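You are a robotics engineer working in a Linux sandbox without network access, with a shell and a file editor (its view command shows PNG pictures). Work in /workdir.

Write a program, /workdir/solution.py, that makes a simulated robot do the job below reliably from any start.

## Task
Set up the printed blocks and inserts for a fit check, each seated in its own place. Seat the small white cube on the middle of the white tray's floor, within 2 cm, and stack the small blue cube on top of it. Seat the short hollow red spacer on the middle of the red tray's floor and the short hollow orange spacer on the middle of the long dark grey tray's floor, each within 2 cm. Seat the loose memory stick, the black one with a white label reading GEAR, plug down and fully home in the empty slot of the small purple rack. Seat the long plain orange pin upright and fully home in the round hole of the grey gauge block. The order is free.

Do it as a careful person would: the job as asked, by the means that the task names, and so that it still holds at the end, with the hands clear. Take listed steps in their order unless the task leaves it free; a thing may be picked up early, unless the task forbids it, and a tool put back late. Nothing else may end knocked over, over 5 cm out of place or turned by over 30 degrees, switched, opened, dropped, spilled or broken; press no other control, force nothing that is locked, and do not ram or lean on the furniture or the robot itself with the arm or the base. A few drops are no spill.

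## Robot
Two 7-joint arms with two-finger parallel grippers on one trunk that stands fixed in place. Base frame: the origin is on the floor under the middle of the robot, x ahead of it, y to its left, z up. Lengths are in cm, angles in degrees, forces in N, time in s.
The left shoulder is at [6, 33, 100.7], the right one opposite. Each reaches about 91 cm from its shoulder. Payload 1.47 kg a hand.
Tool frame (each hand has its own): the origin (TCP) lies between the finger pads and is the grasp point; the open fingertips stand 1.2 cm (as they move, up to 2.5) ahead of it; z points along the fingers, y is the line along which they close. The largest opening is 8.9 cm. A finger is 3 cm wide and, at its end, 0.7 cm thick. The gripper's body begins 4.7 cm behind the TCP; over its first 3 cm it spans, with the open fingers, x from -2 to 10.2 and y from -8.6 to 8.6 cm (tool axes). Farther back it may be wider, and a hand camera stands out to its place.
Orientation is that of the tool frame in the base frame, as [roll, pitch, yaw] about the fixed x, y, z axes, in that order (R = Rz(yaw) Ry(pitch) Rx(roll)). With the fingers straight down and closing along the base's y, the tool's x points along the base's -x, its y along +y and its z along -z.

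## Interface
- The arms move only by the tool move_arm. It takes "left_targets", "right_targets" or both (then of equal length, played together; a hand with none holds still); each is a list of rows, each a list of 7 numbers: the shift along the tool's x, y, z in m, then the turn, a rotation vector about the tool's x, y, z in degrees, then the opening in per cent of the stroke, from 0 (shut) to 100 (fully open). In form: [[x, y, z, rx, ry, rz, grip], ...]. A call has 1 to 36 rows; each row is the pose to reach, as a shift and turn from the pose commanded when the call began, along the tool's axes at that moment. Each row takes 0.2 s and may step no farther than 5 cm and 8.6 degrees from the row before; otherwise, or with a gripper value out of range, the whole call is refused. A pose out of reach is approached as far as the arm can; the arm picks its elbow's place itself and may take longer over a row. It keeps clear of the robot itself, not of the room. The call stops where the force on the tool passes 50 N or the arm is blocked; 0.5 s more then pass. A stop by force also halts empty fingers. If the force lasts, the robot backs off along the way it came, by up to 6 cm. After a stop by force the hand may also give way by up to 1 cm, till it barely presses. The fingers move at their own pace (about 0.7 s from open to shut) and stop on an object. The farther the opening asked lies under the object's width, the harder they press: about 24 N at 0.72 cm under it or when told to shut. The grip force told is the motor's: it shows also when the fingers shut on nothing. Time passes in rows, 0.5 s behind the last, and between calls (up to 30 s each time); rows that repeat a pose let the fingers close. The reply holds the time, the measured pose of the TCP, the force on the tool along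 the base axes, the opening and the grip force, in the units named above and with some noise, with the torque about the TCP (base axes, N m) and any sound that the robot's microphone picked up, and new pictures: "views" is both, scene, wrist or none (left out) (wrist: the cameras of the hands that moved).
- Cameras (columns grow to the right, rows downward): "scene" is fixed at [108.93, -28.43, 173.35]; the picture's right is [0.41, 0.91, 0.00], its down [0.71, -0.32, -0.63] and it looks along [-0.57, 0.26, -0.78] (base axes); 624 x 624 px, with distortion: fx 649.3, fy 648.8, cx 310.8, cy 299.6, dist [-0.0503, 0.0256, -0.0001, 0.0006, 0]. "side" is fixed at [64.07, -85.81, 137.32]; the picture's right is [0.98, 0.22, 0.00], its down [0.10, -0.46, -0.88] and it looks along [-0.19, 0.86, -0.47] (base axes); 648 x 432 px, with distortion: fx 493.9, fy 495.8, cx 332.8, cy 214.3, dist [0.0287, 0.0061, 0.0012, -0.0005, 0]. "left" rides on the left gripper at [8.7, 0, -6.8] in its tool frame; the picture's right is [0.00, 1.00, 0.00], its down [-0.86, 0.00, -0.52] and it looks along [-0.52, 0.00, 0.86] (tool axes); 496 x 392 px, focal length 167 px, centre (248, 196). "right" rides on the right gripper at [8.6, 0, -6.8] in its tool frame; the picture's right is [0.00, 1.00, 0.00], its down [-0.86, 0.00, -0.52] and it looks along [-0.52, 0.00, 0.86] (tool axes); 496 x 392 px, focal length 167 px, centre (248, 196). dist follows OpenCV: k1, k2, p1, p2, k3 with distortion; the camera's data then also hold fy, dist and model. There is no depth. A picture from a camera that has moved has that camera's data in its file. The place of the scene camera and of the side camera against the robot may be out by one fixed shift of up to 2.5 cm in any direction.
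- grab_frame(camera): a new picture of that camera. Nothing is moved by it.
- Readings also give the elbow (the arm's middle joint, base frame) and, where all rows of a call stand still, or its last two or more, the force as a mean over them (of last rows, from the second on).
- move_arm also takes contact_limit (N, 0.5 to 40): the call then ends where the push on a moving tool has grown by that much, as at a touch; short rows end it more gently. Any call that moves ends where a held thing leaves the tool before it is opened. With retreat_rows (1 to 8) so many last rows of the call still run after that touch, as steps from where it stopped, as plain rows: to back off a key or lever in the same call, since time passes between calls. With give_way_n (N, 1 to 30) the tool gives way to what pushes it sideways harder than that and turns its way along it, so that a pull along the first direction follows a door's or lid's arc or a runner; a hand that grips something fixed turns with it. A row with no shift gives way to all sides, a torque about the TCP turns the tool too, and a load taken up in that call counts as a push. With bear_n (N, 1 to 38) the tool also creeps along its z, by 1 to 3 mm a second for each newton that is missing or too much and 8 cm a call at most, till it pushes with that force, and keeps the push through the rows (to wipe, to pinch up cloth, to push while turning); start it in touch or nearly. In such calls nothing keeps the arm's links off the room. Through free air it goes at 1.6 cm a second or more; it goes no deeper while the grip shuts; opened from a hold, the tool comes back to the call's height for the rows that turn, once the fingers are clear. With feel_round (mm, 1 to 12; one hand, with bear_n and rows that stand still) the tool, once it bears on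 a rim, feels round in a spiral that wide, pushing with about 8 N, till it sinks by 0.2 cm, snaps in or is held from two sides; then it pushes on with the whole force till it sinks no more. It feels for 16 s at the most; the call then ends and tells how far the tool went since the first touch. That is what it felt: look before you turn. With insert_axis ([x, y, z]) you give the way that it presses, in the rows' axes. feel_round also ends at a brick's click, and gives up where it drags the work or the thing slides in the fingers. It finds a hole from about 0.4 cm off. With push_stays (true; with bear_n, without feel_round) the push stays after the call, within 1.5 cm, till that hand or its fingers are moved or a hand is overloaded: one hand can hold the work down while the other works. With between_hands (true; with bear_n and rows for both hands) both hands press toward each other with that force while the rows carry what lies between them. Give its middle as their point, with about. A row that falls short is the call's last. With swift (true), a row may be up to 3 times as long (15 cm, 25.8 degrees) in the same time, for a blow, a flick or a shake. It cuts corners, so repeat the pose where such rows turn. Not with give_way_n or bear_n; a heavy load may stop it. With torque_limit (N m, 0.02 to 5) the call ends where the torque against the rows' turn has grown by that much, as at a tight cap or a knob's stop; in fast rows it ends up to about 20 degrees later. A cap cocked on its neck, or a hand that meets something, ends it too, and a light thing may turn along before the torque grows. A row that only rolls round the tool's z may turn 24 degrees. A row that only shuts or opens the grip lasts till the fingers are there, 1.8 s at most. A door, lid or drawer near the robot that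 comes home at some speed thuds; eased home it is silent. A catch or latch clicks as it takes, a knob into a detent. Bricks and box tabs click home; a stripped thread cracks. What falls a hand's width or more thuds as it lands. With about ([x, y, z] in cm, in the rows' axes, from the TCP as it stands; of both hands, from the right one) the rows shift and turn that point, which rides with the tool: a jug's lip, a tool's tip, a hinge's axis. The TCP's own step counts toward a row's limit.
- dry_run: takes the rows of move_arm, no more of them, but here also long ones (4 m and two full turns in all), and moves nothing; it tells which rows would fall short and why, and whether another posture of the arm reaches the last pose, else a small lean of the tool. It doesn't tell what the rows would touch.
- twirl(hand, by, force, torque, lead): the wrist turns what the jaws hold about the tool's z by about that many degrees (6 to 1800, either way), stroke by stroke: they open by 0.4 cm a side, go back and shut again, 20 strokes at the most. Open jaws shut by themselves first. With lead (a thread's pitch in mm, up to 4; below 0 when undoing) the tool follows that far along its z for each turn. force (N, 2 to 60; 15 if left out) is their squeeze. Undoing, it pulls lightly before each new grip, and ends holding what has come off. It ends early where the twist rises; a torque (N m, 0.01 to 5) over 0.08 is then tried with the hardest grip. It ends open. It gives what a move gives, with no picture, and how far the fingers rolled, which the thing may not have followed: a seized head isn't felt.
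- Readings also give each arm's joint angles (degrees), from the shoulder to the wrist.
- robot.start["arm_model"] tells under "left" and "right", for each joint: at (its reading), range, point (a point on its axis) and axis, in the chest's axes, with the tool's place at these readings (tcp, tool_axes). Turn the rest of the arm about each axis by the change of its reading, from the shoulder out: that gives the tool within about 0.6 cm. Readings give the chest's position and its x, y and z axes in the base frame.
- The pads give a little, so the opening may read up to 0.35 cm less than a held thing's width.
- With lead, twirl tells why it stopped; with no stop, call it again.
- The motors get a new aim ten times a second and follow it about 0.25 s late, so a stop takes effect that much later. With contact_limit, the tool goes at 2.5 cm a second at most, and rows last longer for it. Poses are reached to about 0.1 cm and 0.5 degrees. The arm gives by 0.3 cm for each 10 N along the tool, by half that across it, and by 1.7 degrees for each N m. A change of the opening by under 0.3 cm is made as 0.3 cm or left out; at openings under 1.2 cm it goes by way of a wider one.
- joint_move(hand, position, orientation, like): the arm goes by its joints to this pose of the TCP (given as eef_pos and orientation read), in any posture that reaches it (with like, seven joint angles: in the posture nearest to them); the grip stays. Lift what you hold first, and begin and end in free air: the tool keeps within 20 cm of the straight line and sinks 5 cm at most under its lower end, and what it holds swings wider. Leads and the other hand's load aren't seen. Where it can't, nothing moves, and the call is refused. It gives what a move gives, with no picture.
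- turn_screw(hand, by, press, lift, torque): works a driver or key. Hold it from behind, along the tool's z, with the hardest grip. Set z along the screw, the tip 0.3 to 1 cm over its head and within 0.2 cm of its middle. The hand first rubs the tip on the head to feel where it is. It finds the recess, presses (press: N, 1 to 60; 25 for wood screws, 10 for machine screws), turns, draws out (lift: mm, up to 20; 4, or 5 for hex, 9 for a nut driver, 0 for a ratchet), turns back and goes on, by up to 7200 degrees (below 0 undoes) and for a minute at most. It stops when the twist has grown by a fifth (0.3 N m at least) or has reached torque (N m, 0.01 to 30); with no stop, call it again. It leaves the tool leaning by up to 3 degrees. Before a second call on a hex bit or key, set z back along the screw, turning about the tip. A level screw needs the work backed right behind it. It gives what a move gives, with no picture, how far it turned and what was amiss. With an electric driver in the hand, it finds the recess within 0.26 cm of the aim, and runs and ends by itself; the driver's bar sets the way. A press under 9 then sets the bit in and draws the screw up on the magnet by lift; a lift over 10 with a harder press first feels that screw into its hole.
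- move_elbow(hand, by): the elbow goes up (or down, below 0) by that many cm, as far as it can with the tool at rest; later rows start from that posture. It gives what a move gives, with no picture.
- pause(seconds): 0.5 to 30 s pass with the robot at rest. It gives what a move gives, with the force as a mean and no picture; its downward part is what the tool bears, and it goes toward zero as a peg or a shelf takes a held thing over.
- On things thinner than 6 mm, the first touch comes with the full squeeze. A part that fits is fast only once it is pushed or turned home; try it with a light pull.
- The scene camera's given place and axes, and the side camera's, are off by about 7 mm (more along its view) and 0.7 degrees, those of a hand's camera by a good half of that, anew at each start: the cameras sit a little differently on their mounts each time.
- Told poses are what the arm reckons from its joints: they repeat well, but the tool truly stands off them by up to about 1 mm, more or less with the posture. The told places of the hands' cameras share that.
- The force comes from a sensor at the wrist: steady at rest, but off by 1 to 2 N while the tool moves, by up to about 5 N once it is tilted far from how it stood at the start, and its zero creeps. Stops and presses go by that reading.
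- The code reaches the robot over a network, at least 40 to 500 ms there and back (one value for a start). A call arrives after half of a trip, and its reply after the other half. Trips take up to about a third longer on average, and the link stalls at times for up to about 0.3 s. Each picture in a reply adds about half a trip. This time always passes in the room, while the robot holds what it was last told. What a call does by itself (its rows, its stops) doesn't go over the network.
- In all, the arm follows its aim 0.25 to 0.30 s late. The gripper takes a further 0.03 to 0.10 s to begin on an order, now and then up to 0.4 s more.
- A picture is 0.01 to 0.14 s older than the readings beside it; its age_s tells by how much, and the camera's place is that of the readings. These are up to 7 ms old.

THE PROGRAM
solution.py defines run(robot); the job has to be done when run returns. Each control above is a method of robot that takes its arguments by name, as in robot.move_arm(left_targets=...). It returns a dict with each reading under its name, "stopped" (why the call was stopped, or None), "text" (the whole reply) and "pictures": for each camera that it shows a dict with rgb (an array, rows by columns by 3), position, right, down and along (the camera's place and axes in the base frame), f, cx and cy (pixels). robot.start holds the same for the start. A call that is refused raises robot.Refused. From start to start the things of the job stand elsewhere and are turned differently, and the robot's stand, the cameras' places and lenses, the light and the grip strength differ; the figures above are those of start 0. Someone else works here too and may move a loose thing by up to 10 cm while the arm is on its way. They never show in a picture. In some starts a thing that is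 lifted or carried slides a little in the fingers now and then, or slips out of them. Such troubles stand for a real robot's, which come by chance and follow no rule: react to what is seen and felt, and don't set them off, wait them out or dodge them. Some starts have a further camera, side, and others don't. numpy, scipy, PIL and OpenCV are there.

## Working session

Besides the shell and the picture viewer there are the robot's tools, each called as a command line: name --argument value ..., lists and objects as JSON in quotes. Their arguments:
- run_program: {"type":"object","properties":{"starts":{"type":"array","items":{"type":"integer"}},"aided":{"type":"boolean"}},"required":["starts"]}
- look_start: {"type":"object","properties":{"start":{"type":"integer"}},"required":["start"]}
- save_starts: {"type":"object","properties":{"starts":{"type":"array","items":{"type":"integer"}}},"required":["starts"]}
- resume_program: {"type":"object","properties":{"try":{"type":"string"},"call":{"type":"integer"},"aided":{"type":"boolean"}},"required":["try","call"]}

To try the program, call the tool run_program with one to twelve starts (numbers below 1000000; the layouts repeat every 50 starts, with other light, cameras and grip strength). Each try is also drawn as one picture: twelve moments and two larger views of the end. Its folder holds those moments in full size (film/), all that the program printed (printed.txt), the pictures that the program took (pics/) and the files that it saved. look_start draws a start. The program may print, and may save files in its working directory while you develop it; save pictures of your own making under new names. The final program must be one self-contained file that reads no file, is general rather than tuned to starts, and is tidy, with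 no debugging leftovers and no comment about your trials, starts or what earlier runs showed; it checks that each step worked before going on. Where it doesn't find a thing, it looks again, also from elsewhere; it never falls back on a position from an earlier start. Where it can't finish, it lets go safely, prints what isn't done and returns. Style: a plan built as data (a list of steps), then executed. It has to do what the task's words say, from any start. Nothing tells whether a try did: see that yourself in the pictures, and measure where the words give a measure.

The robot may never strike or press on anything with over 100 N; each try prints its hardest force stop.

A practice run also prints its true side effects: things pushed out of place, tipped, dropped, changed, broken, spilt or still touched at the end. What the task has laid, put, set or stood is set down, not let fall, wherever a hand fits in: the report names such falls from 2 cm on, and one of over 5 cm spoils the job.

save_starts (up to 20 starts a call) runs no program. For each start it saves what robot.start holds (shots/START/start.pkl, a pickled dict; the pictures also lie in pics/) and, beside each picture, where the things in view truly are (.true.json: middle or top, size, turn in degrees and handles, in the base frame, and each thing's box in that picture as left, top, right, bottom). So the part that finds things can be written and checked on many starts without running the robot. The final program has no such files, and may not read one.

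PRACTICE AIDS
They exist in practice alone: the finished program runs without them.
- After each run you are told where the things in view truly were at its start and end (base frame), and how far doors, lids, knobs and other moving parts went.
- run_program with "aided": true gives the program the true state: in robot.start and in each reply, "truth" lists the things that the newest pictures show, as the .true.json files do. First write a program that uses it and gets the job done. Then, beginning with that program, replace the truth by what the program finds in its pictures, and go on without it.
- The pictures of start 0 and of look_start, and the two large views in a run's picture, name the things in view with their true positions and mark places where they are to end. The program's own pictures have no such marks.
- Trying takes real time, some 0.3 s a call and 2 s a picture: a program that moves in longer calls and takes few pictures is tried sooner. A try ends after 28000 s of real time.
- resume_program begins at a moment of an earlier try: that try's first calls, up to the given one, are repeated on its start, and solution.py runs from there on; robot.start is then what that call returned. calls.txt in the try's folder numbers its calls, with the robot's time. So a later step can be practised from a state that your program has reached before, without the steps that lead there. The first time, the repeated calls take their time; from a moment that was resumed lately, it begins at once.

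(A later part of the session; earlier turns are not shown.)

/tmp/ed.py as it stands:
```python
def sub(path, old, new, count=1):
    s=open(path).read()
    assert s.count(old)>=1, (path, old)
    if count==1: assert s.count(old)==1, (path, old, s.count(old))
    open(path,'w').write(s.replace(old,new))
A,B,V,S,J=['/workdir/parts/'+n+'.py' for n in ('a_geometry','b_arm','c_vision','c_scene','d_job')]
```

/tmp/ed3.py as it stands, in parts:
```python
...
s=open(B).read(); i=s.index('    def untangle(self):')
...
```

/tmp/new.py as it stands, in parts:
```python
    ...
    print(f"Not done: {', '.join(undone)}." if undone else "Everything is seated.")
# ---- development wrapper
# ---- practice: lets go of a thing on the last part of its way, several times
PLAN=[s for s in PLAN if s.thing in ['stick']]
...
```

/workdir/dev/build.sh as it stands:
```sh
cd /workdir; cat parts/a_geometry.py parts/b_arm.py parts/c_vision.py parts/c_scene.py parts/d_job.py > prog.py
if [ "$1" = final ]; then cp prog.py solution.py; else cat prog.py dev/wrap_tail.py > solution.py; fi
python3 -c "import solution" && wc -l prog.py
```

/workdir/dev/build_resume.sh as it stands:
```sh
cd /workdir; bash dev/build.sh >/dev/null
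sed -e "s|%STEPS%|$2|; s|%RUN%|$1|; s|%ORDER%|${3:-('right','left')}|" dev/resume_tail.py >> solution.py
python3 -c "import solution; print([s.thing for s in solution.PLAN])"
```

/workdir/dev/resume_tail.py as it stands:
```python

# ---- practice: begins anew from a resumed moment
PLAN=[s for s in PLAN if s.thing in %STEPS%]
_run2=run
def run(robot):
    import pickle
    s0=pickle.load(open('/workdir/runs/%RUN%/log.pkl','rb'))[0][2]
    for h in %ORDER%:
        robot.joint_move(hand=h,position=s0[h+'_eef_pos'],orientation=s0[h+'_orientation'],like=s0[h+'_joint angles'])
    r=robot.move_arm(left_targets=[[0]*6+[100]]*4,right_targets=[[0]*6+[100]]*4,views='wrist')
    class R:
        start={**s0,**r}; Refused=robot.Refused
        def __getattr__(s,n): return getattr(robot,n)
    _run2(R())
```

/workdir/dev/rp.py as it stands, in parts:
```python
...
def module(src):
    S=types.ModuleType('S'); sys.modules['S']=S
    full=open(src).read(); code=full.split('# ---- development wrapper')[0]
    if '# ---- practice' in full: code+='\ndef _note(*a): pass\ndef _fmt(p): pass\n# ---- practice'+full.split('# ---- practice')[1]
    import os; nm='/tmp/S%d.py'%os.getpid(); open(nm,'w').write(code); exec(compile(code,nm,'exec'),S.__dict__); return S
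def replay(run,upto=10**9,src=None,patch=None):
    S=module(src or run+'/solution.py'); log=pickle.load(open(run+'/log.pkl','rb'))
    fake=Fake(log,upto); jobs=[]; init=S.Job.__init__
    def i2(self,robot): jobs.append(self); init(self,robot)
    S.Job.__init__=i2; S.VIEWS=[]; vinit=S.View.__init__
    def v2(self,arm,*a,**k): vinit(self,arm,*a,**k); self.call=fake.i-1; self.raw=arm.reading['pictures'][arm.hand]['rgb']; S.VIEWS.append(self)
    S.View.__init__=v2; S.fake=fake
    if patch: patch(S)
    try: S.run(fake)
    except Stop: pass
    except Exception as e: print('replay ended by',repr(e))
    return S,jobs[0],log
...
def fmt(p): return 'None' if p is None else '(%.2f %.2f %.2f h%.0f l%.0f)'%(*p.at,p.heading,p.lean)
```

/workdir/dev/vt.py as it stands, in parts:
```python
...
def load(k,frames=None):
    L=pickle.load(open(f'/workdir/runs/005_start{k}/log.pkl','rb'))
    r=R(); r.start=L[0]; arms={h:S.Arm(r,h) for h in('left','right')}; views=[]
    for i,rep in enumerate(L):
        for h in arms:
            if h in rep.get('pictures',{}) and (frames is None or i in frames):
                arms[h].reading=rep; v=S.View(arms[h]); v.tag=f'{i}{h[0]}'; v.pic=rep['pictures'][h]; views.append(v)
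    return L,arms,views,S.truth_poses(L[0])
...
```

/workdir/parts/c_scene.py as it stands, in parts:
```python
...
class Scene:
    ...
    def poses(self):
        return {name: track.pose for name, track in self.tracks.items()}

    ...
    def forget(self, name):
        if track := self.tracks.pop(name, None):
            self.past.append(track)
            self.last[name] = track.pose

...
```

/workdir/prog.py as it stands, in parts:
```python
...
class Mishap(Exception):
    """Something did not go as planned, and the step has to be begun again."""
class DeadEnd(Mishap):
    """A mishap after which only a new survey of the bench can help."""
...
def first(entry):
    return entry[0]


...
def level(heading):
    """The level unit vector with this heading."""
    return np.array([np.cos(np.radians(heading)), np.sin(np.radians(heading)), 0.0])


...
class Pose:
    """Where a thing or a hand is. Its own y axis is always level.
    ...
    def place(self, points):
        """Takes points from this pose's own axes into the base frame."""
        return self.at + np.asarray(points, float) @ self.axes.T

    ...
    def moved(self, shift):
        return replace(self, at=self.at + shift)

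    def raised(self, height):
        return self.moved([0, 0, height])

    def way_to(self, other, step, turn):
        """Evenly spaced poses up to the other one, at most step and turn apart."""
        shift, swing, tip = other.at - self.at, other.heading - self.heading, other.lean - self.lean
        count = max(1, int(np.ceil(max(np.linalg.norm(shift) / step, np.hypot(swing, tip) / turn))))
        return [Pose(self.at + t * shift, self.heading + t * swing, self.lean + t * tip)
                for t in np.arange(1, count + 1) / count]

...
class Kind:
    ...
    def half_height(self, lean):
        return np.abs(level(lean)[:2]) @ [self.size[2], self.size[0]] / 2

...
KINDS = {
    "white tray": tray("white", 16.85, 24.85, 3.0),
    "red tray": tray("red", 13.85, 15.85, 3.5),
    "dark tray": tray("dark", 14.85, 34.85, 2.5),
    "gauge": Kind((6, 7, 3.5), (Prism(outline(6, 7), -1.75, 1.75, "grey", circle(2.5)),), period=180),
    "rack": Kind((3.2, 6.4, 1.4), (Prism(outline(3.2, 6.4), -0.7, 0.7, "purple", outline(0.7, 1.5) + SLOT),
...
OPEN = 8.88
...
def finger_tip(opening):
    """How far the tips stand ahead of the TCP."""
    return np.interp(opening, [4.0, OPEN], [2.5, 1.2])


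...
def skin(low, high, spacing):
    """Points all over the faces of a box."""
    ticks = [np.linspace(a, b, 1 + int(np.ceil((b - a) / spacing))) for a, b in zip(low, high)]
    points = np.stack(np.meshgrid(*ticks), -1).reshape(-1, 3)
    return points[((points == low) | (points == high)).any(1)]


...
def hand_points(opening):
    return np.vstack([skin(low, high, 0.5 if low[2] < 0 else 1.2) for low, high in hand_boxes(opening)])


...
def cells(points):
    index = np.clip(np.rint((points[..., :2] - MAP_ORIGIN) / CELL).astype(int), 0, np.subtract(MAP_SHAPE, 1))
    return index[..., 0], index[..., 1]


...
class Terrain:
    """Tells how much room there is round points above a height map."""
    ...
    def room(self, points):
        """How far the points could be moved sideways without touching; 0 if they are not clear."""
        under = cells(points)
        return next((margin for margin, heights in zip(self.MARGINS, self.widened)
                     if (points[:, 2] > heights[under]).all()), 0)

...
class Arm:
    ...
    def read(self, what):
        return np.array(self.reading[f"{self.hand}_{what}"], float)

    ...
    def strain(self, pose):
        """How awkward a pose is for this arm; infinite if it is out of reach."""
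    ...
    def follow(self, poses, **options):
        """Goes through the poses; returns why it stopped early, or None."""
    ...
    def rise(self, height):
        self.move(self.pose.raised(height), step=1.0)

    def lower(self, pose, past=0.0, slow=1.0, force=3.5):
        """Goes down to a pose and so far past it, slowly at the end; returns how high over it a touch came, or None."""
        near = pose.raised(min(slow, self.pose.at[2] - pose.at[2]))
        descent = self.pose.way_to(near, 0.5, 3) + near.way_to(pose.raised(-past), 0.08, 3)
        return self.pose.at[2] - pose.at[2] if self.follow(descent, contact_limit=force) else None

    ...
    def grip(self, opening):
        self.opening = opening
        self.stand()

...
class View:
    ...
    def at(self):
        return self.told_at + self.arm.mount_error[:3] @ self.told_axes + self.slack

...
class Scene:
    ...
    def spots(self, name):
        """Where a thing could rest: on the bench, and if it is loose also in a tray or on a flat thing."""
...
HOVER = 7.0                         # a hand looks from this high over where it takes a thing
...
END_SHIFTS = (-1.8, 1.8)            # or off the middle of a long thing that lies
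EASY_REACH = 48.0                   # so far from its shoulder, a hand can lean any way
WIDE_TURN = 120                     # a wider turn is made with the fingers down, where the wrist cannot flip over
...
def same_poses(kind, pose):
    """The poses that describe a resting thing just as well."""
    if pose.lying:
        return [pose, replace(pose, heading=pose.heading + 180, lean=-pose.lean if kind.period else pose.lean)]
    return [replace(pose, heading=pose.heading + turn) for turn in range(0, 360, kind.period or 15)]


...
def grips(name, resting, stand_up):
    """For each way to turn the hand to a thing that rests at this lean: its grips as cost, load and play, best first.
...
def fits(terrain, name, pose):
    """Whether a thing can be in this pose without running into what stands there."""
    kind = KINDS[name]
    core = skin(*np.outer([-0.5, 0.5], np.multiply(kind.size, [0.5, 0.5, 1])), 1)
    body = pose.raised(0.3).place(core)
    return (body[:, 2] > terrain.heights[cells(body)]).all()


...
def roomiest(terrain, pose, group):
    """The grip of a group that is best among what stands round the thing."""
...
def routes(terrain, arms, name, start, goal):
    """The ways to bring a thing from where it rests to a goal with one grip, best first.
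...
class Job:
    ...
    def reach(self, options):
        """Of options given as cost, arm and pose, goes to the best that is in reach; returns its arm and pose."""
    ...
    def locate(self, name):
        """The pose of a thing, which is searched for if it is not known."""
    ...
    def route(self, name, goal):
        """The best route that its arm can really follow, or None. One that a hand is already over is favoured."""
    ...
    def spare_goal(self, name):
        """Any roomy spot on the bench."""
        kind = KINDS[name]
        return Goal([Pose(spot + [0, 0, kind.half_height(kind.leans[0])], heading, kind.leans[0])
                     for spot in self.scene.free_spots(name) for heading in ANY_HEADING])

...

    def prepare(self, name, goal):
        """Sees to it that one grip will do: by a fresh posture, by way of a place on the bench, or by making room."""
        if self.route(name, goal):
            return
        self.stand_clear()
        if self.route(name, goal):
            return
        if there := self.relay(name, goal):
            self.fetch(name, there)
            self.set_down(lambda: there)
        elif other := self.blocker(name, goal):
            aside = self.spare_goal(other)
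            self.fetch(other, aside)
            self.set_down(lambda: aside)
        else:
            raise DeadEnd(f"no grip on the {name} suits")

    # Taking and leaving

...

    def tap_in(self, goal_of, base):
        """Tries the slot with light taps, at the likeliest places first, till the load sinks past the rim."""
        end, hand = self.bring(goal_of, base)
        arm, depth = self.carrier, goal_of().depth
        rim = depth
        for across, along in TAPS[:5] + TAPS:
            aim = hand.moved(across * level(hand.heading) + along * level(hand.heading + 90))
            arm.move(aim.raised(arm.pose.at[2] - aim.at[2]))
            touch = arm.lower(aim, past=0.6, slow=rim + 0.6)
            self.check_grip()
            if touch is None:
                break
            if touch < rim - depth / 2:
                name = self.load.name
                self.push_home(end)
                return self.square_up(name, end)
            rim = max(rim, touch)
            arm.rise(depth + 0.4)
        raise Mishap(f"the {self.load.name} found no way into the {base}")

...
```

run_program --starts '[133,134,135,136,138]' --aided true

```text
start 133: the program ran to its end; ended at 652 s after 310 calls; force stops 0; side effects: none; picture: runs/032_start133/film.png
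truly, at the start (base frame, cm): printed test cube middle [37.2, 15.5, 91.0], turned 158.0 degrees; finished parts tray top [65.6, -4.0, 90.3], turned -74.0 degrees; printed test cube middle [44.3, -0.9, 91.0], turned -3.0 degrees; printed spacer middle [51.5, -43.0, 91.0], turned 2.0 degrees; scrap tray top [67.2, -27.9, 90.3], turned 174.0 degrees; printed spacer middle [39.8, -5.8, 91.0], turned -136.0 degrees; small prints tray top [49.9, 34.9, 90.3], turned -28.0 degrees; memory stick middle [49.1, 7.0, 93.9], turned -90.0 degrees; left rack slot top [50.0, -13.3, 90.4], turned -90.0 degrees; printed test pin middle [42.6, 9.8, 93.0], turned -60.0 degrees; gauge bore top [50.0, 8.0, 90.5], turned -90.0 degrees; bore gauge middle [50.0, 8.0, 91.7], turned -90.0 degrees; memory stick middle [50.0, -16.7, 93.0], turned -90.0 degrees; stick rack middle [50.0, -15.0, 90.7], turned -90.0 degrees; small prints tray middle [49.9, 34.9, 91.2], turned -28.0 degrees; finished parts tray middle [65.6, -4.0, 91.5], turned -74.0 degrees
truly, at the end (base frame, cm): printed test cube middle [37.2, 15.5, 91.0], turned 158.0 degrees; finished parts tray top [65.6, -4.0, 90.3], turned -74.0 degrees; printed test cube middle [44.3, -0.9, 91.0], turned -3.0 degrees; printed spacer middle [51.5, -43.0, 91.0], turned 2.0 degrees; scrap tray top [67.2, -27.9, 90.3], turned 174.0 degrees; printed spacer middle [39.8, -5.8, 91.0], turned -136.0 degrees; small prints tray top [49.9, 34.9, 90.3], turned -28.0 degrees; memory stick middle [50.0, -13.3, 93.0], turned -89.0 degrees; left rack slot top [50.0, -13.3, 90.4], turned -90.0 degrees; printed test pin middle [42.6, 9.8, 93.0], turned -60.0 degrees; gauge bore top [50.0, 8.0, 90.5], turned -90.0 degrees; small prints tray middle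 [49.9, 34.9, 91.2], turned -28.0 degrees
truly, parts that move: printer print button slides from 0 (shut) to 2 (open) mm: -0 at the start, -0 to -0 on the way, -0 at the end; printer heat button slides from 0 (shut) to 2 (open) mm: -0 at the start, -0 to -0 on the way, -0 at the end; printer home button slides from 0 (shut) to 2 (open) mm: -0 at the start, -0 to -0 on the way, -0 at the end; printer bed out button slides from 0 (shut) to 2 (open) mm: -0 at the start, -0 to -0 on the way, -0 at the end; printer unload button slides from 0 (shut) to 2 (open) mm: -0 at the start, -0 to -0 on the way, -0 at the end; printer load button slides from 0 (shut) to 2 (open) mm: -0 at the start, -0 to -0 on the way, -0 at the end
stick: test drop
stick: the stick cannot be left at its goal
stick: the stick cannot be left at its goal
stick: test drop
stick: test drop
Everything is seated.

start 134: the program ran to its end; ended at 362 s after 136 calls; force stops 0; side effects: none; picture: runs/032_start134/film.png
truly, at the start (base frame, cm): printed test cube middle [40.5, 15.2, 91.0], turned -130.0 degrees; finished parts tray top [63.0, -4.5, 90.3], turned -88.0 degrees; printed test cube middle [60.3, 11.9, 91.0], turned -56.0 degrees; printed spacer middle [53.5, -42.9, 91.0], turned -42.0 degrees; scrap tray top [55.6, -29.4, 90.3], turned -75.0 degrees; printed spacer middle [42.3, -21.1, 91.0], turned 88.0 degrees; small prints tray top [48.0, 34.1, 90.3], turned -14.0 degrees; memory stick middle [49.1, 7.0, 93.9], turned -90.0 degrees; left rack slot top [50.0, -13.3, 90.4], turned -90.0 degrees; printed test pin middle [40.6, -6.5, 93.0], turned -148.0 degrees; gauge bore top [50.0, 8.0, 90.5], turned -90.0 degrees; memory stick middle [50.0, -16.7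, 93.0], turned -90.0 degrees; bore gauge middle [50.0, 8.0, 91.7], turned -90.0 degrees; stick rack middle [50.0, -15.0, 90.7], turned -90.0 degrees; scrap tray middle [55.6, -29.4, 91.7], turned -75.0 degrees; small prints tray middle [48.0, 34.1, 91.2], turned -14.0 degrees
truly, at the end (base frame, cm): printed test cube middle [40.5, 15.2, 91.0], turned -130.0 degrees; finished parts tray top [63.0, -4.5, 90.3], turned -88.0 degrees; printed test cube middle [60.3, 11.9, 91.0], turned -56.0 degrees; printed spacer middle [53.5, -42.9, 91.0], turned -42.0 degrees; scrap tray top [55.6, -29.4, 90.3], turned -75.0 degrees; printed spacer middle [42.3, -21.1, 91.0], turned 88.0 degrees; small prints tray top [48.0, 34.1, 90.3], turned -14.0 degrees; memory stick middle [53.1, -16.8, 90.4], turned 166.0 degrees; left rack slot top [50.0, -13.3, 90.4], turned -90.0 degrees; printed test pin middle [40.6, -6.5, 93.0], turned -148.0 degrees; gauge bore top [50.0, 8.0, 90.5], turned -90.0 degrees; small prints tray middle [48.0, 34.1, 91.2], turned -14.0 degrees
truly, parts that move: printer print button slides from 0 (shut) to 2 (open) mm: -0 at the start, -0 to -0 on the way, -0 at the end; printer heat button slides from 0 (shut) to 2 (open) mm: -0 at the start, -0 to -0 on the way, -0 at the end; printer home button slides from 0 (shut) to 2 (open) mm: -0 at the start, -0 to -0 on the way, -0 at the end; printer purge button slides from 0 (shut) to 2 (open) mm: -0 at the start, -0 to -0 on the way, -0 at the end
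stick: test drop
stick: no grip on the stick suits
stick: no grip on the stick suits
stick: no grip on the stick suits
Not done: stick.

start 135: the program ran to its end; ended at 582 s after 282 calls; force stops 0; side effects: none; picture: runs/032_start135/film.png
truly, at the start (base frame, cm): printed test cube middle [47.5, 15.8, 91.0], turned 133.0 degrees; finished parts tray top [73.0, 1.5, 90.3], turned -90.0 degrees; printed test cube middle [62.2, -4.4, 91.0], turned -36.0 degrees; printed spacer middle [64.9, -38.0, 91.0], turned 33.0 degrees; scrap tray top [68.5, -22.3, 90.3], turned -88.0 degrees; printed spacer middle [42.4, -5.5, 91.0], turned 6.0 degrees; small prints tray top [61.7, 43.9, 90.3], turned -31.0 degrees; memory stick middle [54.1, 12.0, 93.9], turned -90.0 degrees; left rack slot top [55.0, -8.3, 90.4], turned -90.0 degrees; printed test pin middle [44.0, 1.1, 93.0], turned 94.0 degrees; gauge bore top [55.0, 13.0, 90.5], turned -90.0 degrees; memory stick middle [55.0, -11.7, 93.0], turned -90.0 degrees; stick rack middle [55.0, -10.0, 90.7], turned -90.0 degrees; bore gauge middle [55.0, 13.0, 91.7], turned -90.0 degrees; scrap tray middle [68.5, -22.3, 91.7], turned -88.0 degrees
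truly, at the end (base frame, cm): printed test cube middle [47.5, 15.8, 91.0], turned 133.0 degrees; finished parts tray top [73.0, 1.5, 90.3], turned -90.0 degrees; printed test cube middle [63.6, -2.3, 91.0], turned -40.0 degrees; printed spacer middle [64.9, -38.0, 91.0], turned 33.0 degrees; scrap tray top [68.5, -22.3, 90.3], turned -88.0 degrees; printed spacer middle [42.4, -5.5, 91.0], turned 6.0 degrees; small prints tray top [61.7, 43.9, 90.3], turned -31.0 degrees; memory stick middle [54.9, -8.4, 93.0], turned -89.0 degrees; left rack slot top [54.9, -8.3, 90.4], turned -88.0 degrees; printed test pin middle [44.0, 1.1, 93.0], turned 94.0 degrees; gauge bore top [55.0, 13.0, 90.5], turned -90.0 degrees
truly, parts that move: printer print button slides from 0 (shut) to 2 (open) mm: -0 at the start, -0 to -0 on the way, -0 at the end; printer home button slides from 0 (shut) to 2 (open) mm: -0 at the start, -0 to -0 on the way, -0 at the end; printer stop button slides from 0 (shut) to 2 (open) mm: -0 at the start, -0 to -0 on the way, -0 at the end; printer heat button slides from 0 (shut) to 2 (open) mm: -0 at the start, -0 to -0 on the way, -0 at the end; printer purge button slides from 0 (shut) to 2 (open) mm: -0 at the start, -0 to -0 on the way, -0 at the end; printer unload button slides from 0 (shut) to 2 (open) mm: -0 at the start, -0 to -0 on the way, -0 at the end; printer load button slides from 0 (shut) to 2 (open) mm: -0 at the start, -0 to -0 on the way, -0 at the end; printer power switch turns from -12 (shut) to 12 (open) degrees: 12 at the start, 12 to 12 on the way, 12 at the end
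stick: test drop
stick: test drop
stick: the fingers did not close on the stick
stick: the fingers met something over the stick
stick: the fingers met something over the stick
stick: test drop
Everything is seated.

start 136: the program ran to its end; ended at 378 s after 143 calls; force stops 0; side effects: none; picture: runs/032_start136/film.png
truly, at the start (base frame, cm): printed test cube middle [37.6, -0.2, 91.0], turned -160.0 degrees; finished parts tray top [69.3, 3.4, 90.3], turned -80.0 degrees; printed test cube middle [45.6, -8.5, 91.0], turned 80.0 degrees; printed spacer middle [61.8, -43.7, 91.0], turned 140.0 degrees; scrap tray top [50.1, -29.6, 90.3], turned 31.0 degrees; printed spacer middle [50.9, -6.1, 91.0], turned -145.0 degrees; small prints tray top [58.1, 35.8, 90.3], turned 8.0 degrees; memory stick middle [49.1, 7.0, 93.9], turned -90.0 degrees; left rack slot top [50.0, -13.3, 90.4], turned -90.0 degrees; printed test pin middle [41.9, 9.4, 93.0], turned -169.0 degrees; gauge bore top [50.0, 8.0, 90.5], turned -90.0 degrees; bore gauge middle [50.0, 8.0, 91.7], turned -90.0 degrees; memory stick middle [50.0, -16.7, 93.0], turned -90.0 degrees; stick rack middle [50.0, -15.0, 90.7], turned -90.0 degrees; scrap tray middle [50.1, -29.6, 91.7], turned 31.0 degrees; small prints tray middle [58.1, 35.8, 91.2], turned 8.0 degrees
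truly, at the end (base frame, cm): printed test cube middle [37.6, -0.2, 91.0], turned -160.0 degrees; finished parts tray top [69.3, 3.4, 90.3], turned -80.0 degrees; printed test cube middle [45.6, -8.5, 91.0], turned 80.0 degrees; printed spacer middle [61.8, -43.7, 91.0], turned 140.0 degrees; scrap tray top [50.1, -29.6, 90.3], turned 31.0 degrees; printed spacer middle [50.9, -6.1, 91.0], turned -145.0 degrees; small prints tray top [58.1, 35.8, 90.3], turned 8.0 degrees; memory stick middle [50.6, -9.3, 90.4], turned -45.0 degrees; left rack slot top [50.0, -13.3, 90.4], turned -90.0 degrees; printed test pin middle [41.9, 9.4, 93.0], turned -169.0 degrees; gauge bore top [50.0, 8.0, 90.5], turned -90.0 degrees; scrap tray middle [50.1, -29.6, 91.7], turned 31.0 degrees
truly, parts that move: printer print button slides from 0 (shut) to 2 (open) mm: -0 at the start, -0 to -0 on the way, -0 at the end; printer purge button slides from 0 (shut) to 2 (open) mm: -0 at the start, -0 to -0 on the way, -0 at the end; printer heat button slides from 0 (shut) to 2 (open) mm: -0 at the start, -0 to -0 on the way, -0 at the end; printer home button slides from 0 (shut) to 2 (open) mm: -0 at the start, -0 to -0 on the way, -0 at the end; printer bed out button slides from 0 (shut) to 2 (open) mm: -0 at the start, -0 to -0 on the way, -0 at the end; printer unload button slides from 0 (shut) to 2 (open) mm: -0 at the start, -0 to -0 on the way, -0 at the end; printer stop button slides from 0 (shut) to 2 (open) mm: -0 at the start, -0 to -0 on the way, -0 at the end; printer load button slides from 0 (shut) to 2 (open) mm: -0 at the start, -0 to -0 on the way, -0 at the end
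stick: test drop
stick: test drop
stick: no grip on the stick suits
stick: no grip on the stick suits
stick: no grip on the stick suits
Not done: stick.

start 138: the program ran to its end; ended at 383 s after 205 calls; force stops 0; side effects: none; picture: runs/032_start138/film.png
truly, at the start (base frame, cm): printed test cube middle [53.3, -3.4, 91.0], turned -104.0 degrees; finished parts tray top [73.0, -8.5, 90.3], turned -90.0 degrees; printed test cube middle [60.4, -18.3, 91.0], turned 48.0 degrees; printed spacer middle [59.7, -46.0, 91.0], turned -172.0 degrees; scrap tray top [66.7, -33.2, 90.3], turned 174.0 degrees; printed spacer middle [49.5, -22.5, 91.0], turned -68.0 degrees; small prints tray top [57.6, 36.6, 90.3], turned 179.0 degrees; memory stick middle [54.1, 2.0, 93.9], turned -90.0 degrees; left rack slot top [55.0, -18.3, 90.4], turned -90.0 degrees; printed test pin middle [43.7, 4.7, 93.0], turned -115.0 degrees; gauge bore top [55.0, 3.0, 90.5], turned -90.0 degrees; bore gauge middle [55.0, 3.0, 91.7], turned -90.0 degrees; memory stick middle [55.0, -21.7, 93.0], turned -90.0 degrees; stick rack middle [55.0, -20.0, 90.7], turned -90.0 degrees; small prints tray middle [57.6, 36.6, 91.2], turned 179.0 degrees
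truly, at the end (base frame, cm): printed test cube middle [53.3, -3.4, 91.0], turned -104.0 degrees; finished parts tray top [73.0, -8.5, 90.3], turned -90.0 degrees; printed test cube middle [60.4, -18.3, 91.0], turned 48.0 degrees; printed spacer middle [59.7, -46.0, 91.0], turned -172.0 degrees; scrap tray top [66.7, -33.2, 90.3], turned 174.0 degrees; printed spacer middle [49.5, -22.5, 91.0], turned -68.0 degrees; small prints tray top [57.6, 36.6, 90.3], turned 179.0 degrees; memory stick middle [55.0, -18.4, 93.0], turned 90.0 degrees; left rack slot top [55.0, -18.4, 90.4], turned -90.0 degrees; printed test pin middle [43.7, 4.7, 93.0], turned -115.0 degrees; gauge bore top [55.0, 3.0, 90.5], turned -90.0 degrees
truly, parts that move: printer print button slides from 0 (shut) to 2 (open) mm: -0 at the start, -0 to -0 on the way, -0 at the end; printer stop button slides from 0 (shut) to 2 (open) mm: -0 at the start, -0 to -0 on the way, -0 at the end
stick: test drop
stick: test drop
stick: test drop
Everything is seated.
```

```bash
cd /workdir && for s in 133 134 135 136 138; do echo == $s; grep "TRUE\|MISHAP\|blocker\|relay" runs/032_start$s/trace.txt | grep -v "test drop\|'tilt': 0}" | cut -c1-100 | head -14; done; python3 - <<'E'
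from PIL import Image
import json, numpy as np, glob
def crop(run,pt,k):
    best=[]
    for f in sorted(glob.glob(f'runs/{run}/pics/*_[lr]*t.json')):
        if 'true' in f: continue
        j=json.load(open(f)); p=np.array(pt)-np.array(j['position']); l=np.array([j['right'],j['down'],j['along']])@p
        if l[2]>5 and abs(l[0]/l[2])<.8 and abs(l[1]/l[2])<.6 and np.linalg.norm(p)<30: best.append((f,j,l))
    f,j,l=best[k]; u,v=j['cx']+j['f']*l[0]/l[2], j['cy']+j['f']*l[1]/l[2]; r=int(10*j['f']/l[2])
    return Image.open(f[:-4]+'png').convert('RGB').crop((int(u-r),int(v-r),int(u+r),int(v+r))).resize((400,400),Image.LANCZOS)
o=Image.new('RGB',(800,400)); o.paste(crop('032_start134',[53.1,-16.8,90.4],-1),(0,0)); o.paste(crop('032_start136',[50.6,-9.3,90.4],-1),(400,0)); o.save('/tmp/s.png')
E
```

```text
== 133
45 TRUE {'centre': [57.4, -21.1, 90.4], 'yaw': -11.0, 'tilt': 90}
61 relay stick (50.40 -5.60 90.42 h-30 l90)
96 MISHAP bring the stick cannot be left at its goal
99 MISHAP bring the stick cannot be left at its goal
136 MISHAP bring the stick cannot be left at its goal
139 MISHAP bring the stick cannot be left at its goal
183 TRUE {'centre': [44.0, -15.0, 90.4], 'yaw': 93.0, 'tilt': 90}
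183 TRUE {'centre': [50.6, -16.8, 93.0], 'yaw': -90.0, 'tilt': 15}
221 TRUE {'centre': [53.2, -14.4, 91.1], 'yaw': -90.0, 'tilt': 107}
221 TRUE {'centre': [50.6, -16.8, 93.0], 'yaw': -90.0, 'tilt': 15}
256 relay stick (50.40 -5.60 90.42 h30 l90)
== 134
64 TRUE {'centre': [53.1, -16.8, 90.4], 'yaw': 166.0, 'tilt': 90}
79 relay stick None
79 blocker stick None
79 MISHAP perform no grip on the stick suits
109 relay stick None
109 blocker stick None
109 MISHAP perform no grip on the stick suits
133 relay stick None
133 blocker stick None
133 MISHAP perform no grip on the stick suits
== 135
46 TRUE {'centre': [58.3, -9.7, 90.4], 'yaw': 14.0, 'tilt': 90}
62 relay stick (46.40 -13.60 90.35 h-30 l90)
99 TRUE {'centre': [60.4, -3.3, 90.4], 'yaw': 59.0, 'tilt': 90}
115 relay stick (47.40 -18.60 90.37 h-30 l90)
123 MISHAP take the fingers did not close on the stick
138 relay stick (47.40 -18.60 90.39 h-30 l90)
144 MISHAP take the fingers met something over the stick
158 relay stick (47.40 -18.60 90.38 h-30 l90)
164 MISHAP take the fingers met something over the stick
195 relay stick (47.40 -18.60 90.34 h-30 l90)
211 TRUE {'centre': [52.9, -2.6, 90.4], 'yaw': 97.0, 'tilt': 90}
211 TRUE {'centre': [55.1, -12.5, 93.1], 'yaw': -89.0, 'tilt': 23}
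226 relay stick (46.40 -13.60 90.34 h-30 l90)
== 136
45 TRUE {'centre': [62.0, -9.4, 90.4], 'yaw': 16.0, 'tilt': 90}
62 relay stick (41.40 -16.60 90.46 h30 l90)
78 TRUE {'centre': [50.6, -9.3, 90.4], 'yaw': -45.0, 'tilt': 90}
92 relay stick None
92 blocker stick None
92 MISHAP perform no grip on the stick suits
116 relay stick None
116 blocker stick None
116 MISHAP perform no grip on the stick suits
140 relay stick None
140 blocker stick None
140 MISHAP perform no grip on the stick suits
== 138
44 TRUE {'centre': [54.5, -15.6, 90.4], 'yaw': -91.0, 'tilt': 90}
60 relay stick (47.40 -10.60 90.39 h-30 l90)
76 TRUE {'centre': [53.3, -15.7, 90.4], 'yaw': -78.0, 'tilt': 90}
91 relay stick (47.40 -10.60 90.36 h-30 l90)
132 TRUE {'centre': [49.5, -17.3, 90.4], 'yaw': 23.0, 'tilt': 90}
148 relay stick (47.40 -10.60 90.35 h0 l90)
```

View /tmp/s.png

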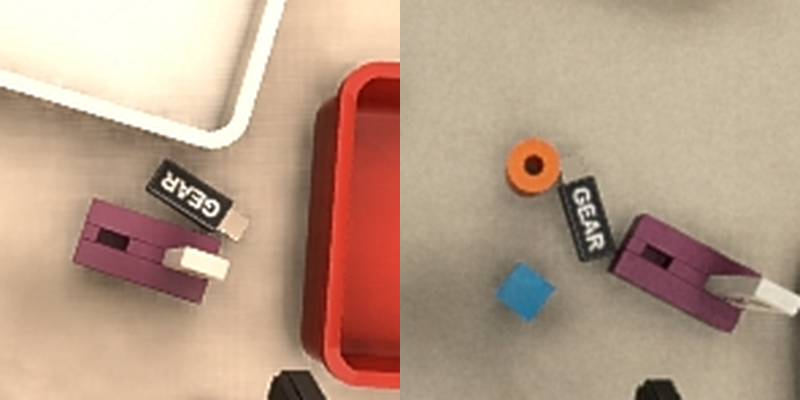

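```bash
cd /workdir && awk '$1>=58 && $1<=182' runs/032_start133/trace.txt | cut -c1-150; cat > /tmp/t.py <<'E'
import sys; sys.path.insert(0,'dev')
from rp import *
log=pickle.load(open('runs/032_start133/log.pkl','rb'))
for i in range(86,100):
    n,kw,r=log[i]
    if n=='dry_run': print(i,[ (k,str(v)[:150]) for k,v in r.items() if 'short' in k][:1])
    else: h='left' if 'left_targets' in kw else 'right'; print(i,n,h,r[h+'_eef_pos'],r[h+'_joint angles'])
E
python3 /tmp/t.py | cut -c1-220
```

```text
58 find stick 0.61 (57.38 -21.11 90.42 h260 l90) n=2
58 route stick none
60 route stick none
61 relay stick (50.40 -5.60 90.42 h-30 l90)
64 check stick 0.66/0.66 (57.38 -21.13 90.43 h260 l90) n=3
67 lower right -0.41
70 take stick right (57.38 -21.13 92.41 h-10 l0) hold (0.00 0.00 -1.98 h-90 l90) play 0.7
73 hold_seen stick (0.00 0.00 -1.98 h-90 l90) -> (0.13 0.00 -2.11 h-90 l90)
75 bring (50.40 -5.60 90.42 h-30 l90) hand (50.33 -5.72 92.54 h60 l0) bench 90.03
76 lower right 0.01
80 check stick 0.77/0.77 (50.42 -5.69 90.42 h-30 l90) n=1
87 check stick 0.84/0.84 (50.42 -5.68 90.42 h-30 l90) n=2
92 lower right -0.24
95 take stick right (48.43 -4.52 92.88 h-30 l55) hold (-0.69 0.00 -3.30 h0 l35) play 1.1
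96 MISHAP bring the stick cannot be left at its goal
99 MISHAP bring the stick cannot be left at its goal
106 bring (41.40 -13.60 90.43 h330 l90) hand (39.40 -12.45 92.89 h-30 l55) bench 90.03
107 lower right -0.05
111 check stick 0.81/0.81 (41.39 -13.50 90.42 h331 l90) n=1
114 check stick 0.74/0.74 (41.40 -13.49 90.43 h330 l90) n=2
117 check rack 0.76/0.76 (50.02 -15.00 90.73 h-0 l0) n=8
128 check stick 0.84/0.85 (41.39 -13.49 90.42 h330 l90) n=3
132 lower right -0.28
135 take stick right (39.45 -12.38 93.05 h-30 l45) hold (-0.28 0.00 -3.43 h0 l45) play 1.1
136 MISHAP bring the stick cannot be left at its goal
139 MISHAP bring the stick cannot be left at its goal
146 bring (41.40 -19.60 90.42 h330 l90) hand (39.47 -18.49 93.05 h-30 l45) bench 90.02
147 lower right -0.07
151 check stick 0.88/0.88 (41.51 -19.66 90.42 h330 l90) n=1
154 check stick 0.74/0.74 (41.51 -19.64 90.43 h330 l90) n=2
157 check rack 0.76/0.76 (50.02 -15.00 90.73 h-0 l0) n=9
168 check stick 0.84/0.84 (41.51 -19.62 90.42 h330 l90) n=3
172 lower right -0.28
175 take stick right (39.58 -18.51 93.05 h-30 l45) hold (-0.28 0.00 -3.43 h0 l45) play 1.1
178 DROP stick (46.76 -14.05 97.43 h156 l45) base (50.02 -15.00 90.72 h-0 l0)
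86 move_arm right [48.24, -4.55, 99.9] [-48.6, -59.8, 82.8, 124.9, 18.9, 43.8, 59.3]
87 [('right hand would fall short', "row 19 (row 19: the arm would meet the robot's body; short by 5.4 cm and 1.0 degrees; another posture of the arm reaches the last pose)")]
88 [('right hand would fall short', "row 18 (row 18: the arm would meet the robot's body; short by 1.8 cm and 20.0 degrees; another posture of the arm reaches the last pose)")]
89 []
90 move_arm right [48.48, -4.53, 99.93] [-48.4, -64.3, 83.7, 126.0, 18.2, 41.3, 61.8]
91 move_arm right [48.43, -4.48, 92.64] [-50.7, -67.1, 92.9, 129.2, 22.0, 34.9, 66.8]
92 move_arm right [48.45, -4.48, 92.85] [-50.8, -67.1, 92.7, 128.9, 21.6, 35.4, 66.5]
93 move_arm right [48.44, -4.47, 92.83] [-50.8, -67.1, 92.7, 128.9, 21.7, 35.5, 66.5]
94 move_arm right [48.42, -4.47, 94.16] [-50.2, -66.5, 90.9, 128.5, 20.9, 36.6, 65.7]
95 [('right hand would fall short', "row 14 (row 14: the arm would meet the robot's body; short by 3.3 cm and 5.0 degrees; another posture of the arm reaches the last pose)")]
96 move_arm right [48.43, -4.49, 94.15] [-50.2, -66.5, 90.9, 128.5, 20.9, 36.6, 65.7]
97 move_arm right [48.37, -4.53, 97.13] [-48.9, -65.2, 87.0, 127.7, 19.5, 39.0, 64.1]
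98 [('right hand would fall short', "row 14 (row 14: the arm would meet the robot's body; short by 3.1 cm and 5.0 degrees; another posture of the arm reaches the last pose)")]
99 move_arm right [48.37, -4.54, 97.1] [-48.9, -65.3, 87.0, 127.7, 19.5, 39.0, 64.1]
```

```bash
cd /workdir && python3 - <<'E'
exec(open('/tmp/ed.py').read())
sub(J,'''        else:
            raise DeadEnd(f"no grip on the {name} suits")
''','''        elif any(self.drag(name, shift) for shift in self.ways_out(name)):
            raise Mishap(f"the {name} had no room for the fingers")
        else:
            raise DeadEnd(f"no grip on the {name} suits")
''')
sub(J,'''    def prepare(self, name, goal):''','''    def ways_out(self, name):
        """The shifts along the bench after which a flat thing could be gripped, best first."""
        start, terrain, aside = self.locate(name), self.scene.terrain(without=[name]), self.spare_goal(name)
        found = []
        for shift in [DRAG * level(start.heading + turn) for turn in range(0, 360, 30) if KINDS[name].period]:
            if all(fits(terrain, name, pose) for pose in start.way_to(start.moved(shift), 0.5, 3)):
                found += [(on.cost, shift) for on in routes(terrain, self.arms, name, start.moved(shift), aside)[:1]]
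        return [shift for _, shift in sorted(found, key=first)]

    def prepare(self, name, goal):''')
sub(J,'''    def tap_in(self, goal_of, base):''','''    def drag(self, name, shift):
        """Slides a thing along with the shut fingertips on its top; returns whether there was room for that."""
        pose, terrain = self.scene.poses[name], self.scene.terrain(without=[name])
        top = pose.raised(KINDS[name].half_height(pose.lean) + finger_tip(0)).at
        headings, options = pose.heading + np.arange(0, 360, 90), []
        for hand in [Pose(top + 0.6 * level(side), heading) for side in headings for heading in headings]:
            stroke = [hand, *hand.way_to(hand.moved(shift), 0.5, 3)]
            if room := min(terrain.room(on.place(hand_points(0))) for on in stroke):
                options += [(arm.strain(hand) + 0.6 / room, arm, hand.raised(HOVER)) for arm in self.arms]
        arm, over = self.reach(options)
        if arm:
            self.scene.forget(name)
            arm.grip(0)
            touch = arm.lower(over.raised(-HOVER), past=0.5)
            if touch is not None and touch < 0.5:
                arm.follow(arm.pose.way_to(arm.pose.moved(shift), 0.3, 3), bear_n=5)
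                self.scene.last[name] = pose.moved(shift)
            arm.rise(HOVER)
            arm.grip(OPEN)
        return arm is not None

    def tap_in(self, goal_of, base):''')
sub(J,'''EASY_REACH = 48.0 ''','''DRAG = 4.0                          # a thing with no room for the fingers is first slid this far
EASY_REACH = 48.0 ''')
E
grep -n "test drop" runs/032_start134/trace.txt runs/032_start136/trace.txt;  sed -n 62,70p runs/032_start134/calls.txt; bash dev/build_resume.sh 032_start134 "['stick']"
```

```text
runs/032_start134/trace.txt:13:64 MISHAP bring test drop
runs/032_start136/trace.txt:9:45 MISHAP bring test drop
runs/032_start136/trace.txt:21:78 MISHAP bring test drop
62 135.1 s move_arm
63 135.8 s move_arm
64 136.9 s move_arm
65 137.9 s move_arm
66 138.6 s move_arm
67 140.0 s move_arm
68 140.2 s dry_run
69 147.6 s move_arm
70 148.3 s move_arm
['stick']
```

resume_program --try "032_start134" --call 80

```text
start 134: the program ran to its end; ended at 432 s after 84 calls; force stops 0; side effects: none; picture: runs/033_start134/film.png
truly, at the start (base frame, cm): printed test cube middle [40.5, 15.2, 91.0], turned -130.0 degrees; finished parts tray top [63.0, -4.5, 90.3], turned -88.0 degrees; printed test cube middle [60.3, 11.9, 91.0], turned -56.0 degrees; printed spacer middle [53.5, -42.9, 91.0], turned -42.0 degrees; scrap tray top [55.6, -29.4, 90.3], turned -75.0 degrees; printed spacer middle [42.3, -21.1, 91.0], turned 88.0 degrees; small prints tray top [48.0, 34.1, 90.3], turned -14.0 degrees; memory stick middle [49.1, 7.0, 93.9], turned -90.0 degrees; left rack slot top [50.0, -13.3, 90.4], turned -90.0 degrees; printed test pin middle [40.6, -6.5, 93.0], turned -148.0 degrees; gauge bore top [50.0, 8.0, 90.5],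 turned -90.0 degrees; memory stick middle [50.0, -16.7, 93.0], turned -90.0 degrees; bore gauge middle [50.0, 8.0, 91.7], turned -90.0 degrees; stick rack middle [50.0, -15.0, 90.7], turned -90.0 degrees; scrap tray middle [55.6, -29.4, 91.7], turned -75.0 degrees; small prints tray middle [48.0, 34.1, 91.2], turned -14.0 degrees
truly, at the end (base frame, cm): printed test cube middle [40.5, 15.2, 91.0], turned -130.0 degrees; finished parts tray top [63.0, -4.5, 90.3], turned -88.0 degrees; printed test cube middle [60.3, 11.9, 91.0], turned -56.0 degrees; printed spacer middle [53.5, -42.9, 91.0], turned -42.0 degrees; scrap tray top [55.6, -29.4, 90.3], turned -75.0 degrees; printed spacer middle [42.3, -21.1, 91.0], turned 88.0 degrees; small prints tray top [48.0, 34.1, 90.3], turned -14.0 degrees; memory stick middle [53.1, -16.8, 90.4], turned 166.0 degrees; left rack slot top [50.0, -13.3, 90.4], turned -90.0 degrees; printed test pin middle [40.6, -6.5, 93.0], turned -148.0 degrees; gauge bore top [50.0, 8.0, 90.5], turned -90.0 degrees; small prints tray middle [48.0, 34.1, 91.2], turned -14.0 degrees
truly, parts that move: printer print button slides from 0 (shut) to 2 (open) mm: -0 at the start, -0 to -0 on the way, -0 at the end; printer heat button slides from 0 (shut) to 2 (open) mm: -0 at the start, -0 to -0 on the way, -0 at the end; printer home button slides from 0 (shut) to 2 (open) mm: -0 at the start, -0 to -0 on the way, -0 at the end; printer purge button slides from 0 (shut) to 2 (open) mm: -0 at the start, -0 to -0 on the way, -0 at the end
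stick: no grip on the stick suits
stick: no grip on the stick suits
stick: no grip on the stick suits
Not done: stick.
```

```bash
cd /workdir && cut -c1-150 runs/033_start134/trace.txt | head -12; cat > /tmp/t.py <<'E'
import sys; sys.path.insert(0,'dev')
from rp import *
S,job,log=replay('runs/032_start134',79)
sc=job.scene; 
import importlib
N=module('prog.py')
pose=sc.poses['stick']; print(fmt(pose))
heights=sc.heights(['stick']); T=N.Terrain(heights)
for turn in range(0,360,30):
    sh=4*N.level(pose.heading+turn)
    ok=all(N.fits(T,'stick',p) for p in pose.way_to(pose.moved(sh),.5,3))
    e=pose.moved(sh); e=N.Pose(e.at,e.heading,e.lean)
    g=min(N.roomiest(T,q,grp)[0] for q in N.same_poses(N.KINDS['stick'],e) for grp in N.grips('stick',q.lean,False))
    top=pose.raised(.4+2.5).at; hs=pose.heading+np.arange(0,360,90)
    rooms=[min(T.room(N.Pose(top+.6*N.level(s)+t*sh,h).place(N.hand_points(0))) for t in np.linspace(0,1,9)) for s in hs for h in hs]
    print(turn,ok,'%.2f'%g,rooms)
i,j=N.cells(np.array([[46,-26],[62,-8]]))
im=np.uint8(np.clip((heights[i[0]:i[1],j[0]:j[1]]-90)*40,0,255)); cv2.imwrite('/tmp/h.png',cv2.resize(im,None,fx=5,fy=5,interpolation=0))
E
python3 /tmp/t.py
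```

```text
13 discover bench 90.09 white tray:0.80 red tray:0.87 dark tray:0.75 gauge:0.78 rack:0.58
20 discover bench 90.06 pin:0.85 stick:0.66 white cube:0.41 blue cube:0.68 red spacer:0.80 orange spacer:0.78
23 discover bench 90.06 white cube:0.42
26 discover bench 90.03 white cube:0.44
29 discover bench 90.04 white cube:0.48
29 route stick none
30 route stick none
30 relay stick None
30 blocker stick None
30 MISHAP perform no grip on the stick suits
33 check stick 0.76/0.76 (53.06 -16.84 90.43 h257 l90) n=9
33 check rack 0.74/0.74 (49.94 -15.07 90.73 h0 l0) n=7
stick: test drop
stick: no grip on the stick suits
(53.07 -16.80 90.38 h256 l90)
0 False inf [0, 0, 0, 0, 0, 0, 0, 0, 0, 0, 0, 0, 0, 0, 0, 0]
30 False inf [0, 0, 0, 0, 0, 0, 0, 0, 0, 0, 0, 0, 0, 0, 0, 0]
60 False inf [0, 0, 0, 0, 0, 0, 0, 0, 0, 0, 0, 0, 0, 0, 0, 0]
90 False inf [0, 0, 0, 0, 0, 0, 0, 0, 0, 0, 0, 0, 0, 0, 0, 0]
120 False 6.21 [0, 0, 0, 0, 0, 0, 0, 0, 0, 0, 0, 0, 0, 0, 0, 0]
150 False 7.38 [0, 0, 0, 0, 0, 0, 0, 0, 0, 0, 0, 0, 0, 0, 0, 0]
180 False inf [0, 0, 0, 0, 0, 0, 0, 0, 0, 0, 0, 0, 0, 0, 0, 0]
210 False inf [0, 0, 0, 0, 0, 0, 0, 0, 0, 0, 0, 0, 0, 0, 0, 0]
240 False inf [0, 0, 0, 0, 0, 0, 0, 0, 0, 0, 0, 0, 0, 0, 0, 0]
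270 False inf [0, 0, 0, 0, 0, 0, 0, 0, 0, 0, 0, 0, 0, 0, 0, 0]
300 False 5.79 [0, 0, 0, 0, 0, 0, 0, 0, 0, 0, 0, 0, 0, 0, 0, 0]
330 False inf [0, 0, 0, 0, 0, 0, 0, 0, 0, 0, 0, 0, 0, 0, 0, 0]
```

View /tmp/h.png

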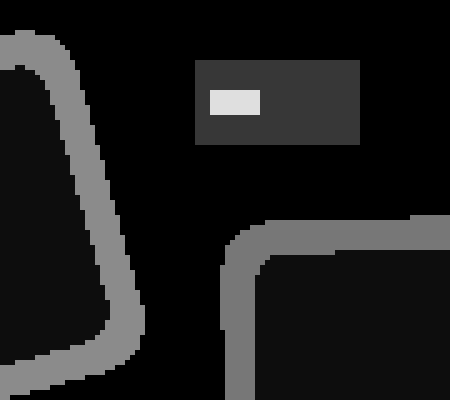

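```bash
cd /workdir && python3 - <<'E'
exec(open('/tmp/ed.py').read())
sub(J,'''DRAG = 4.0                          # a thing with no room for the fingers is first slid this far
''','''DRAGS = (4.0, 7.0)                  # a thing with no room for the fingers is first slid this far
''')
sub(J,'''        for shift in [DRAG * level(start.heading + turn) for turn in range(0, 360, 30) if KINDS[name].period]:
''','''        for shift in [far * level(turn) for far in DRAGS for turn in range(0, 360, 10) if KINDS[name].period]:
''')
sub(J,'''        top = pose.raised(KINDS[name].half_height(pose.lean) + finger_tip(0)).at
        headings, options = pose.heading + np.arange(0, 360, 90), []
        for hand in [Pose(top + 0.6 * level(side), heading) for side in headings for heading in headings]:
''','''        spots = pose.place(KINDS[name].corners * 0.5)
        spots[:, 2] = pose.at[2] + KINDS[name].half_height(pose.lean) + finger_tip(0)
        options = []
        for hand in [Pose(spot, pose.heading + turn) for spot in np.unique(spots.round(1), axis=0)
                     for turn in range(0, 360, 90)]:
''')
E
bash dev/build.sh; cat > /tmp/t.py <<'E'
import sys,time; sys.path.insert(0,'dev')
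from rp import *
for run,upto in (('runs/032_start134',79),('runs/031_start132',60),('runs/032_start136',92)):
    tail='# ---- development wrapper\n# ---- practice'+open(run+'/solution.py').read().split('# ---- practice')[1]
    open('/tmp/new.py','w').write(open('prog.py').read()+tail)
    S,job,log=replay(run,upto-1,'/tmp/new.py')
    t=time.time(); w=job.ways_out('stick'); print(run,fmt(job.scene.poses['stick']),time.time()-t)
    job.reach=lambda o:(print('   options',len(o),min([c for c,_,_ in o],default=None)),(None,None))[1]
    for s in w[:6]: print(s,end=''); job.drag('stick',s)
E
python3 /tmp/t.py
```

```text
1810 prog.py
stick: test drop
stick: no grip on the stick suits
runs/032_start134 (53.07 -16.80 90.38 h256 l90) 0.07567238807678223
stick: test drop
runs/031_start132 (53.19 -15.78 90.44 h265 l90) 1.279165506362915
[ 2.57 -3.06  0.  ]   options 16 3.114221383684538
[ 2.   -3.46  0.  ]   options 16 3.114221383684538
[ 3.5  -6.06  0.  ]   options 16 3.114221383684538
[ 2.39 -6.58  0.  ]   options 16 3.114221383684538
[ 4.5  -5.36  0.  ]   options 16 3.114221383684538
[ 1.22 -6.89  0.  ]   options 16 3.114221383684538
stick: test drop
stick: test drop
runs/032_start136 (50.55 -9.28 90.35 h46 l90) 2.0052173137664795
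[6.89 1.22 0.  ]   options 16 3.0677704749546426
[7. 0. 0.]   options 16 3.0677704749546426
[6.58 2.39 0.  ]   options 12 3.068842264231094
[5.36 4.5  0.  ]   options 8 3.0700844001367558
[6.06 3.5  0.  ]   options 8 3.0700844001367558
[4. 0. 0.]   options 16 3.0677704749546426
```

```bash
cd /workdir && python3 - <<'E'
exec(open('/tmp/ed.py').read())
sub(J,'''DRAGS = (4.0, 7.0)                  #''','''DRAGS = (4, 7, 10)                  #''')
sub(J,'''                found += [(on.cost, shift) for on in routes(terrain, self.arms, name, start.moved(shift), aside)[:1]]
''','''                onward = routes(terrain, self.arms, name, start.moved(shift), aside)
                found += [(route.cost + np.linalg.norm(shift) / 5, shift) for route in onward[:1]]
''')
E
bash dev/build.sh; python3 /tmp/t.py | grep -v "^stick" | head -8; bash dev/build_resume.sh 032_start134 "['stick']"
```

```text
1811 prog.py
runs/032_start134 (53.07 -16.80 90.38 h256 l90) 0.10687422752380371
runs/031_start132 (53.19 -15.78 90.44 h265 l90) 1.9135894775390625
[ 2.57 -3.06  0.  ]   options 16 3.114221383684538
[ 2.   -3.46  0.  ]   options 16 3.114221383684538
[ -0. -10.   0.]   options 12 3.8962014686863746
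[ 1.74 -9.85  0.  ]   options 16 3.114221383684538
[ 3.5  -6.06  0.  ]   options 16 3.114221383684538
[ 2.39 -6.58  0.  ]   options 16 3.114221383684538
['stick']
```

```bash
cd /workdir && cat > /tmp/t2.py <<'E'
import sys,time; sys.path.insert(0,'dev')
from rp import *
run,upto='runs/032_start134',79
tail='# ---- development wrapper\n# ---- practice'+open(run+'/solution.py').read().split('# ---- practice')[1]
open('/tmp/new.py','w').write(open('prog.py').read()+tail)
S,job,log=replay(run,upto-1,'/tmp/new.py')
T=job.scene.terrain(['stick']); p=job.scene.poses['stick']
for turn in (80,90,100,110):
    print(turn,[int(S.fits(T,'stick',p.moved(d*S.level(turn)))) for d in np.arange(0,10.5,.5)])
core=S.skin(*np.outer([-0.5, 0.5], np.multiply(S.KINDS['stick'].size, [0.5, 0.5, 1])), 1); b=p.raised(.3).place(core); h=T.heights[S.cells(b)]; print(np.c_[b,h][b[:,2]<=h])
E
python3 /tmp/t2.py
```

```text
stick: test drop
stick: no grip on the stick suits
80 [1, 1, 1, 1, 1, 1, 1, 0, 0, 0, 0, 0, 0, 0, 0, 0, 0, 0, 0, 0, 0]
90 [1, 1, 1, 1, 1, 1, 1, 1, 1, 1, 1, 1, 1, 1, 1, 1, 1, 1, 1, 1, 1]
100 [1, 1, 1, 1, 0, 0, 0, 0, 0, 0, 0, 0, 0, 0, 0, 0, 1, 1, 1, 1, 1]
110 [1, 1, 0, 0, 0, 0, 0, 0, 0, 0, 0, 0, 0, 0, 0, 0, 0, 1, 1, 1, 1]
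[]
```

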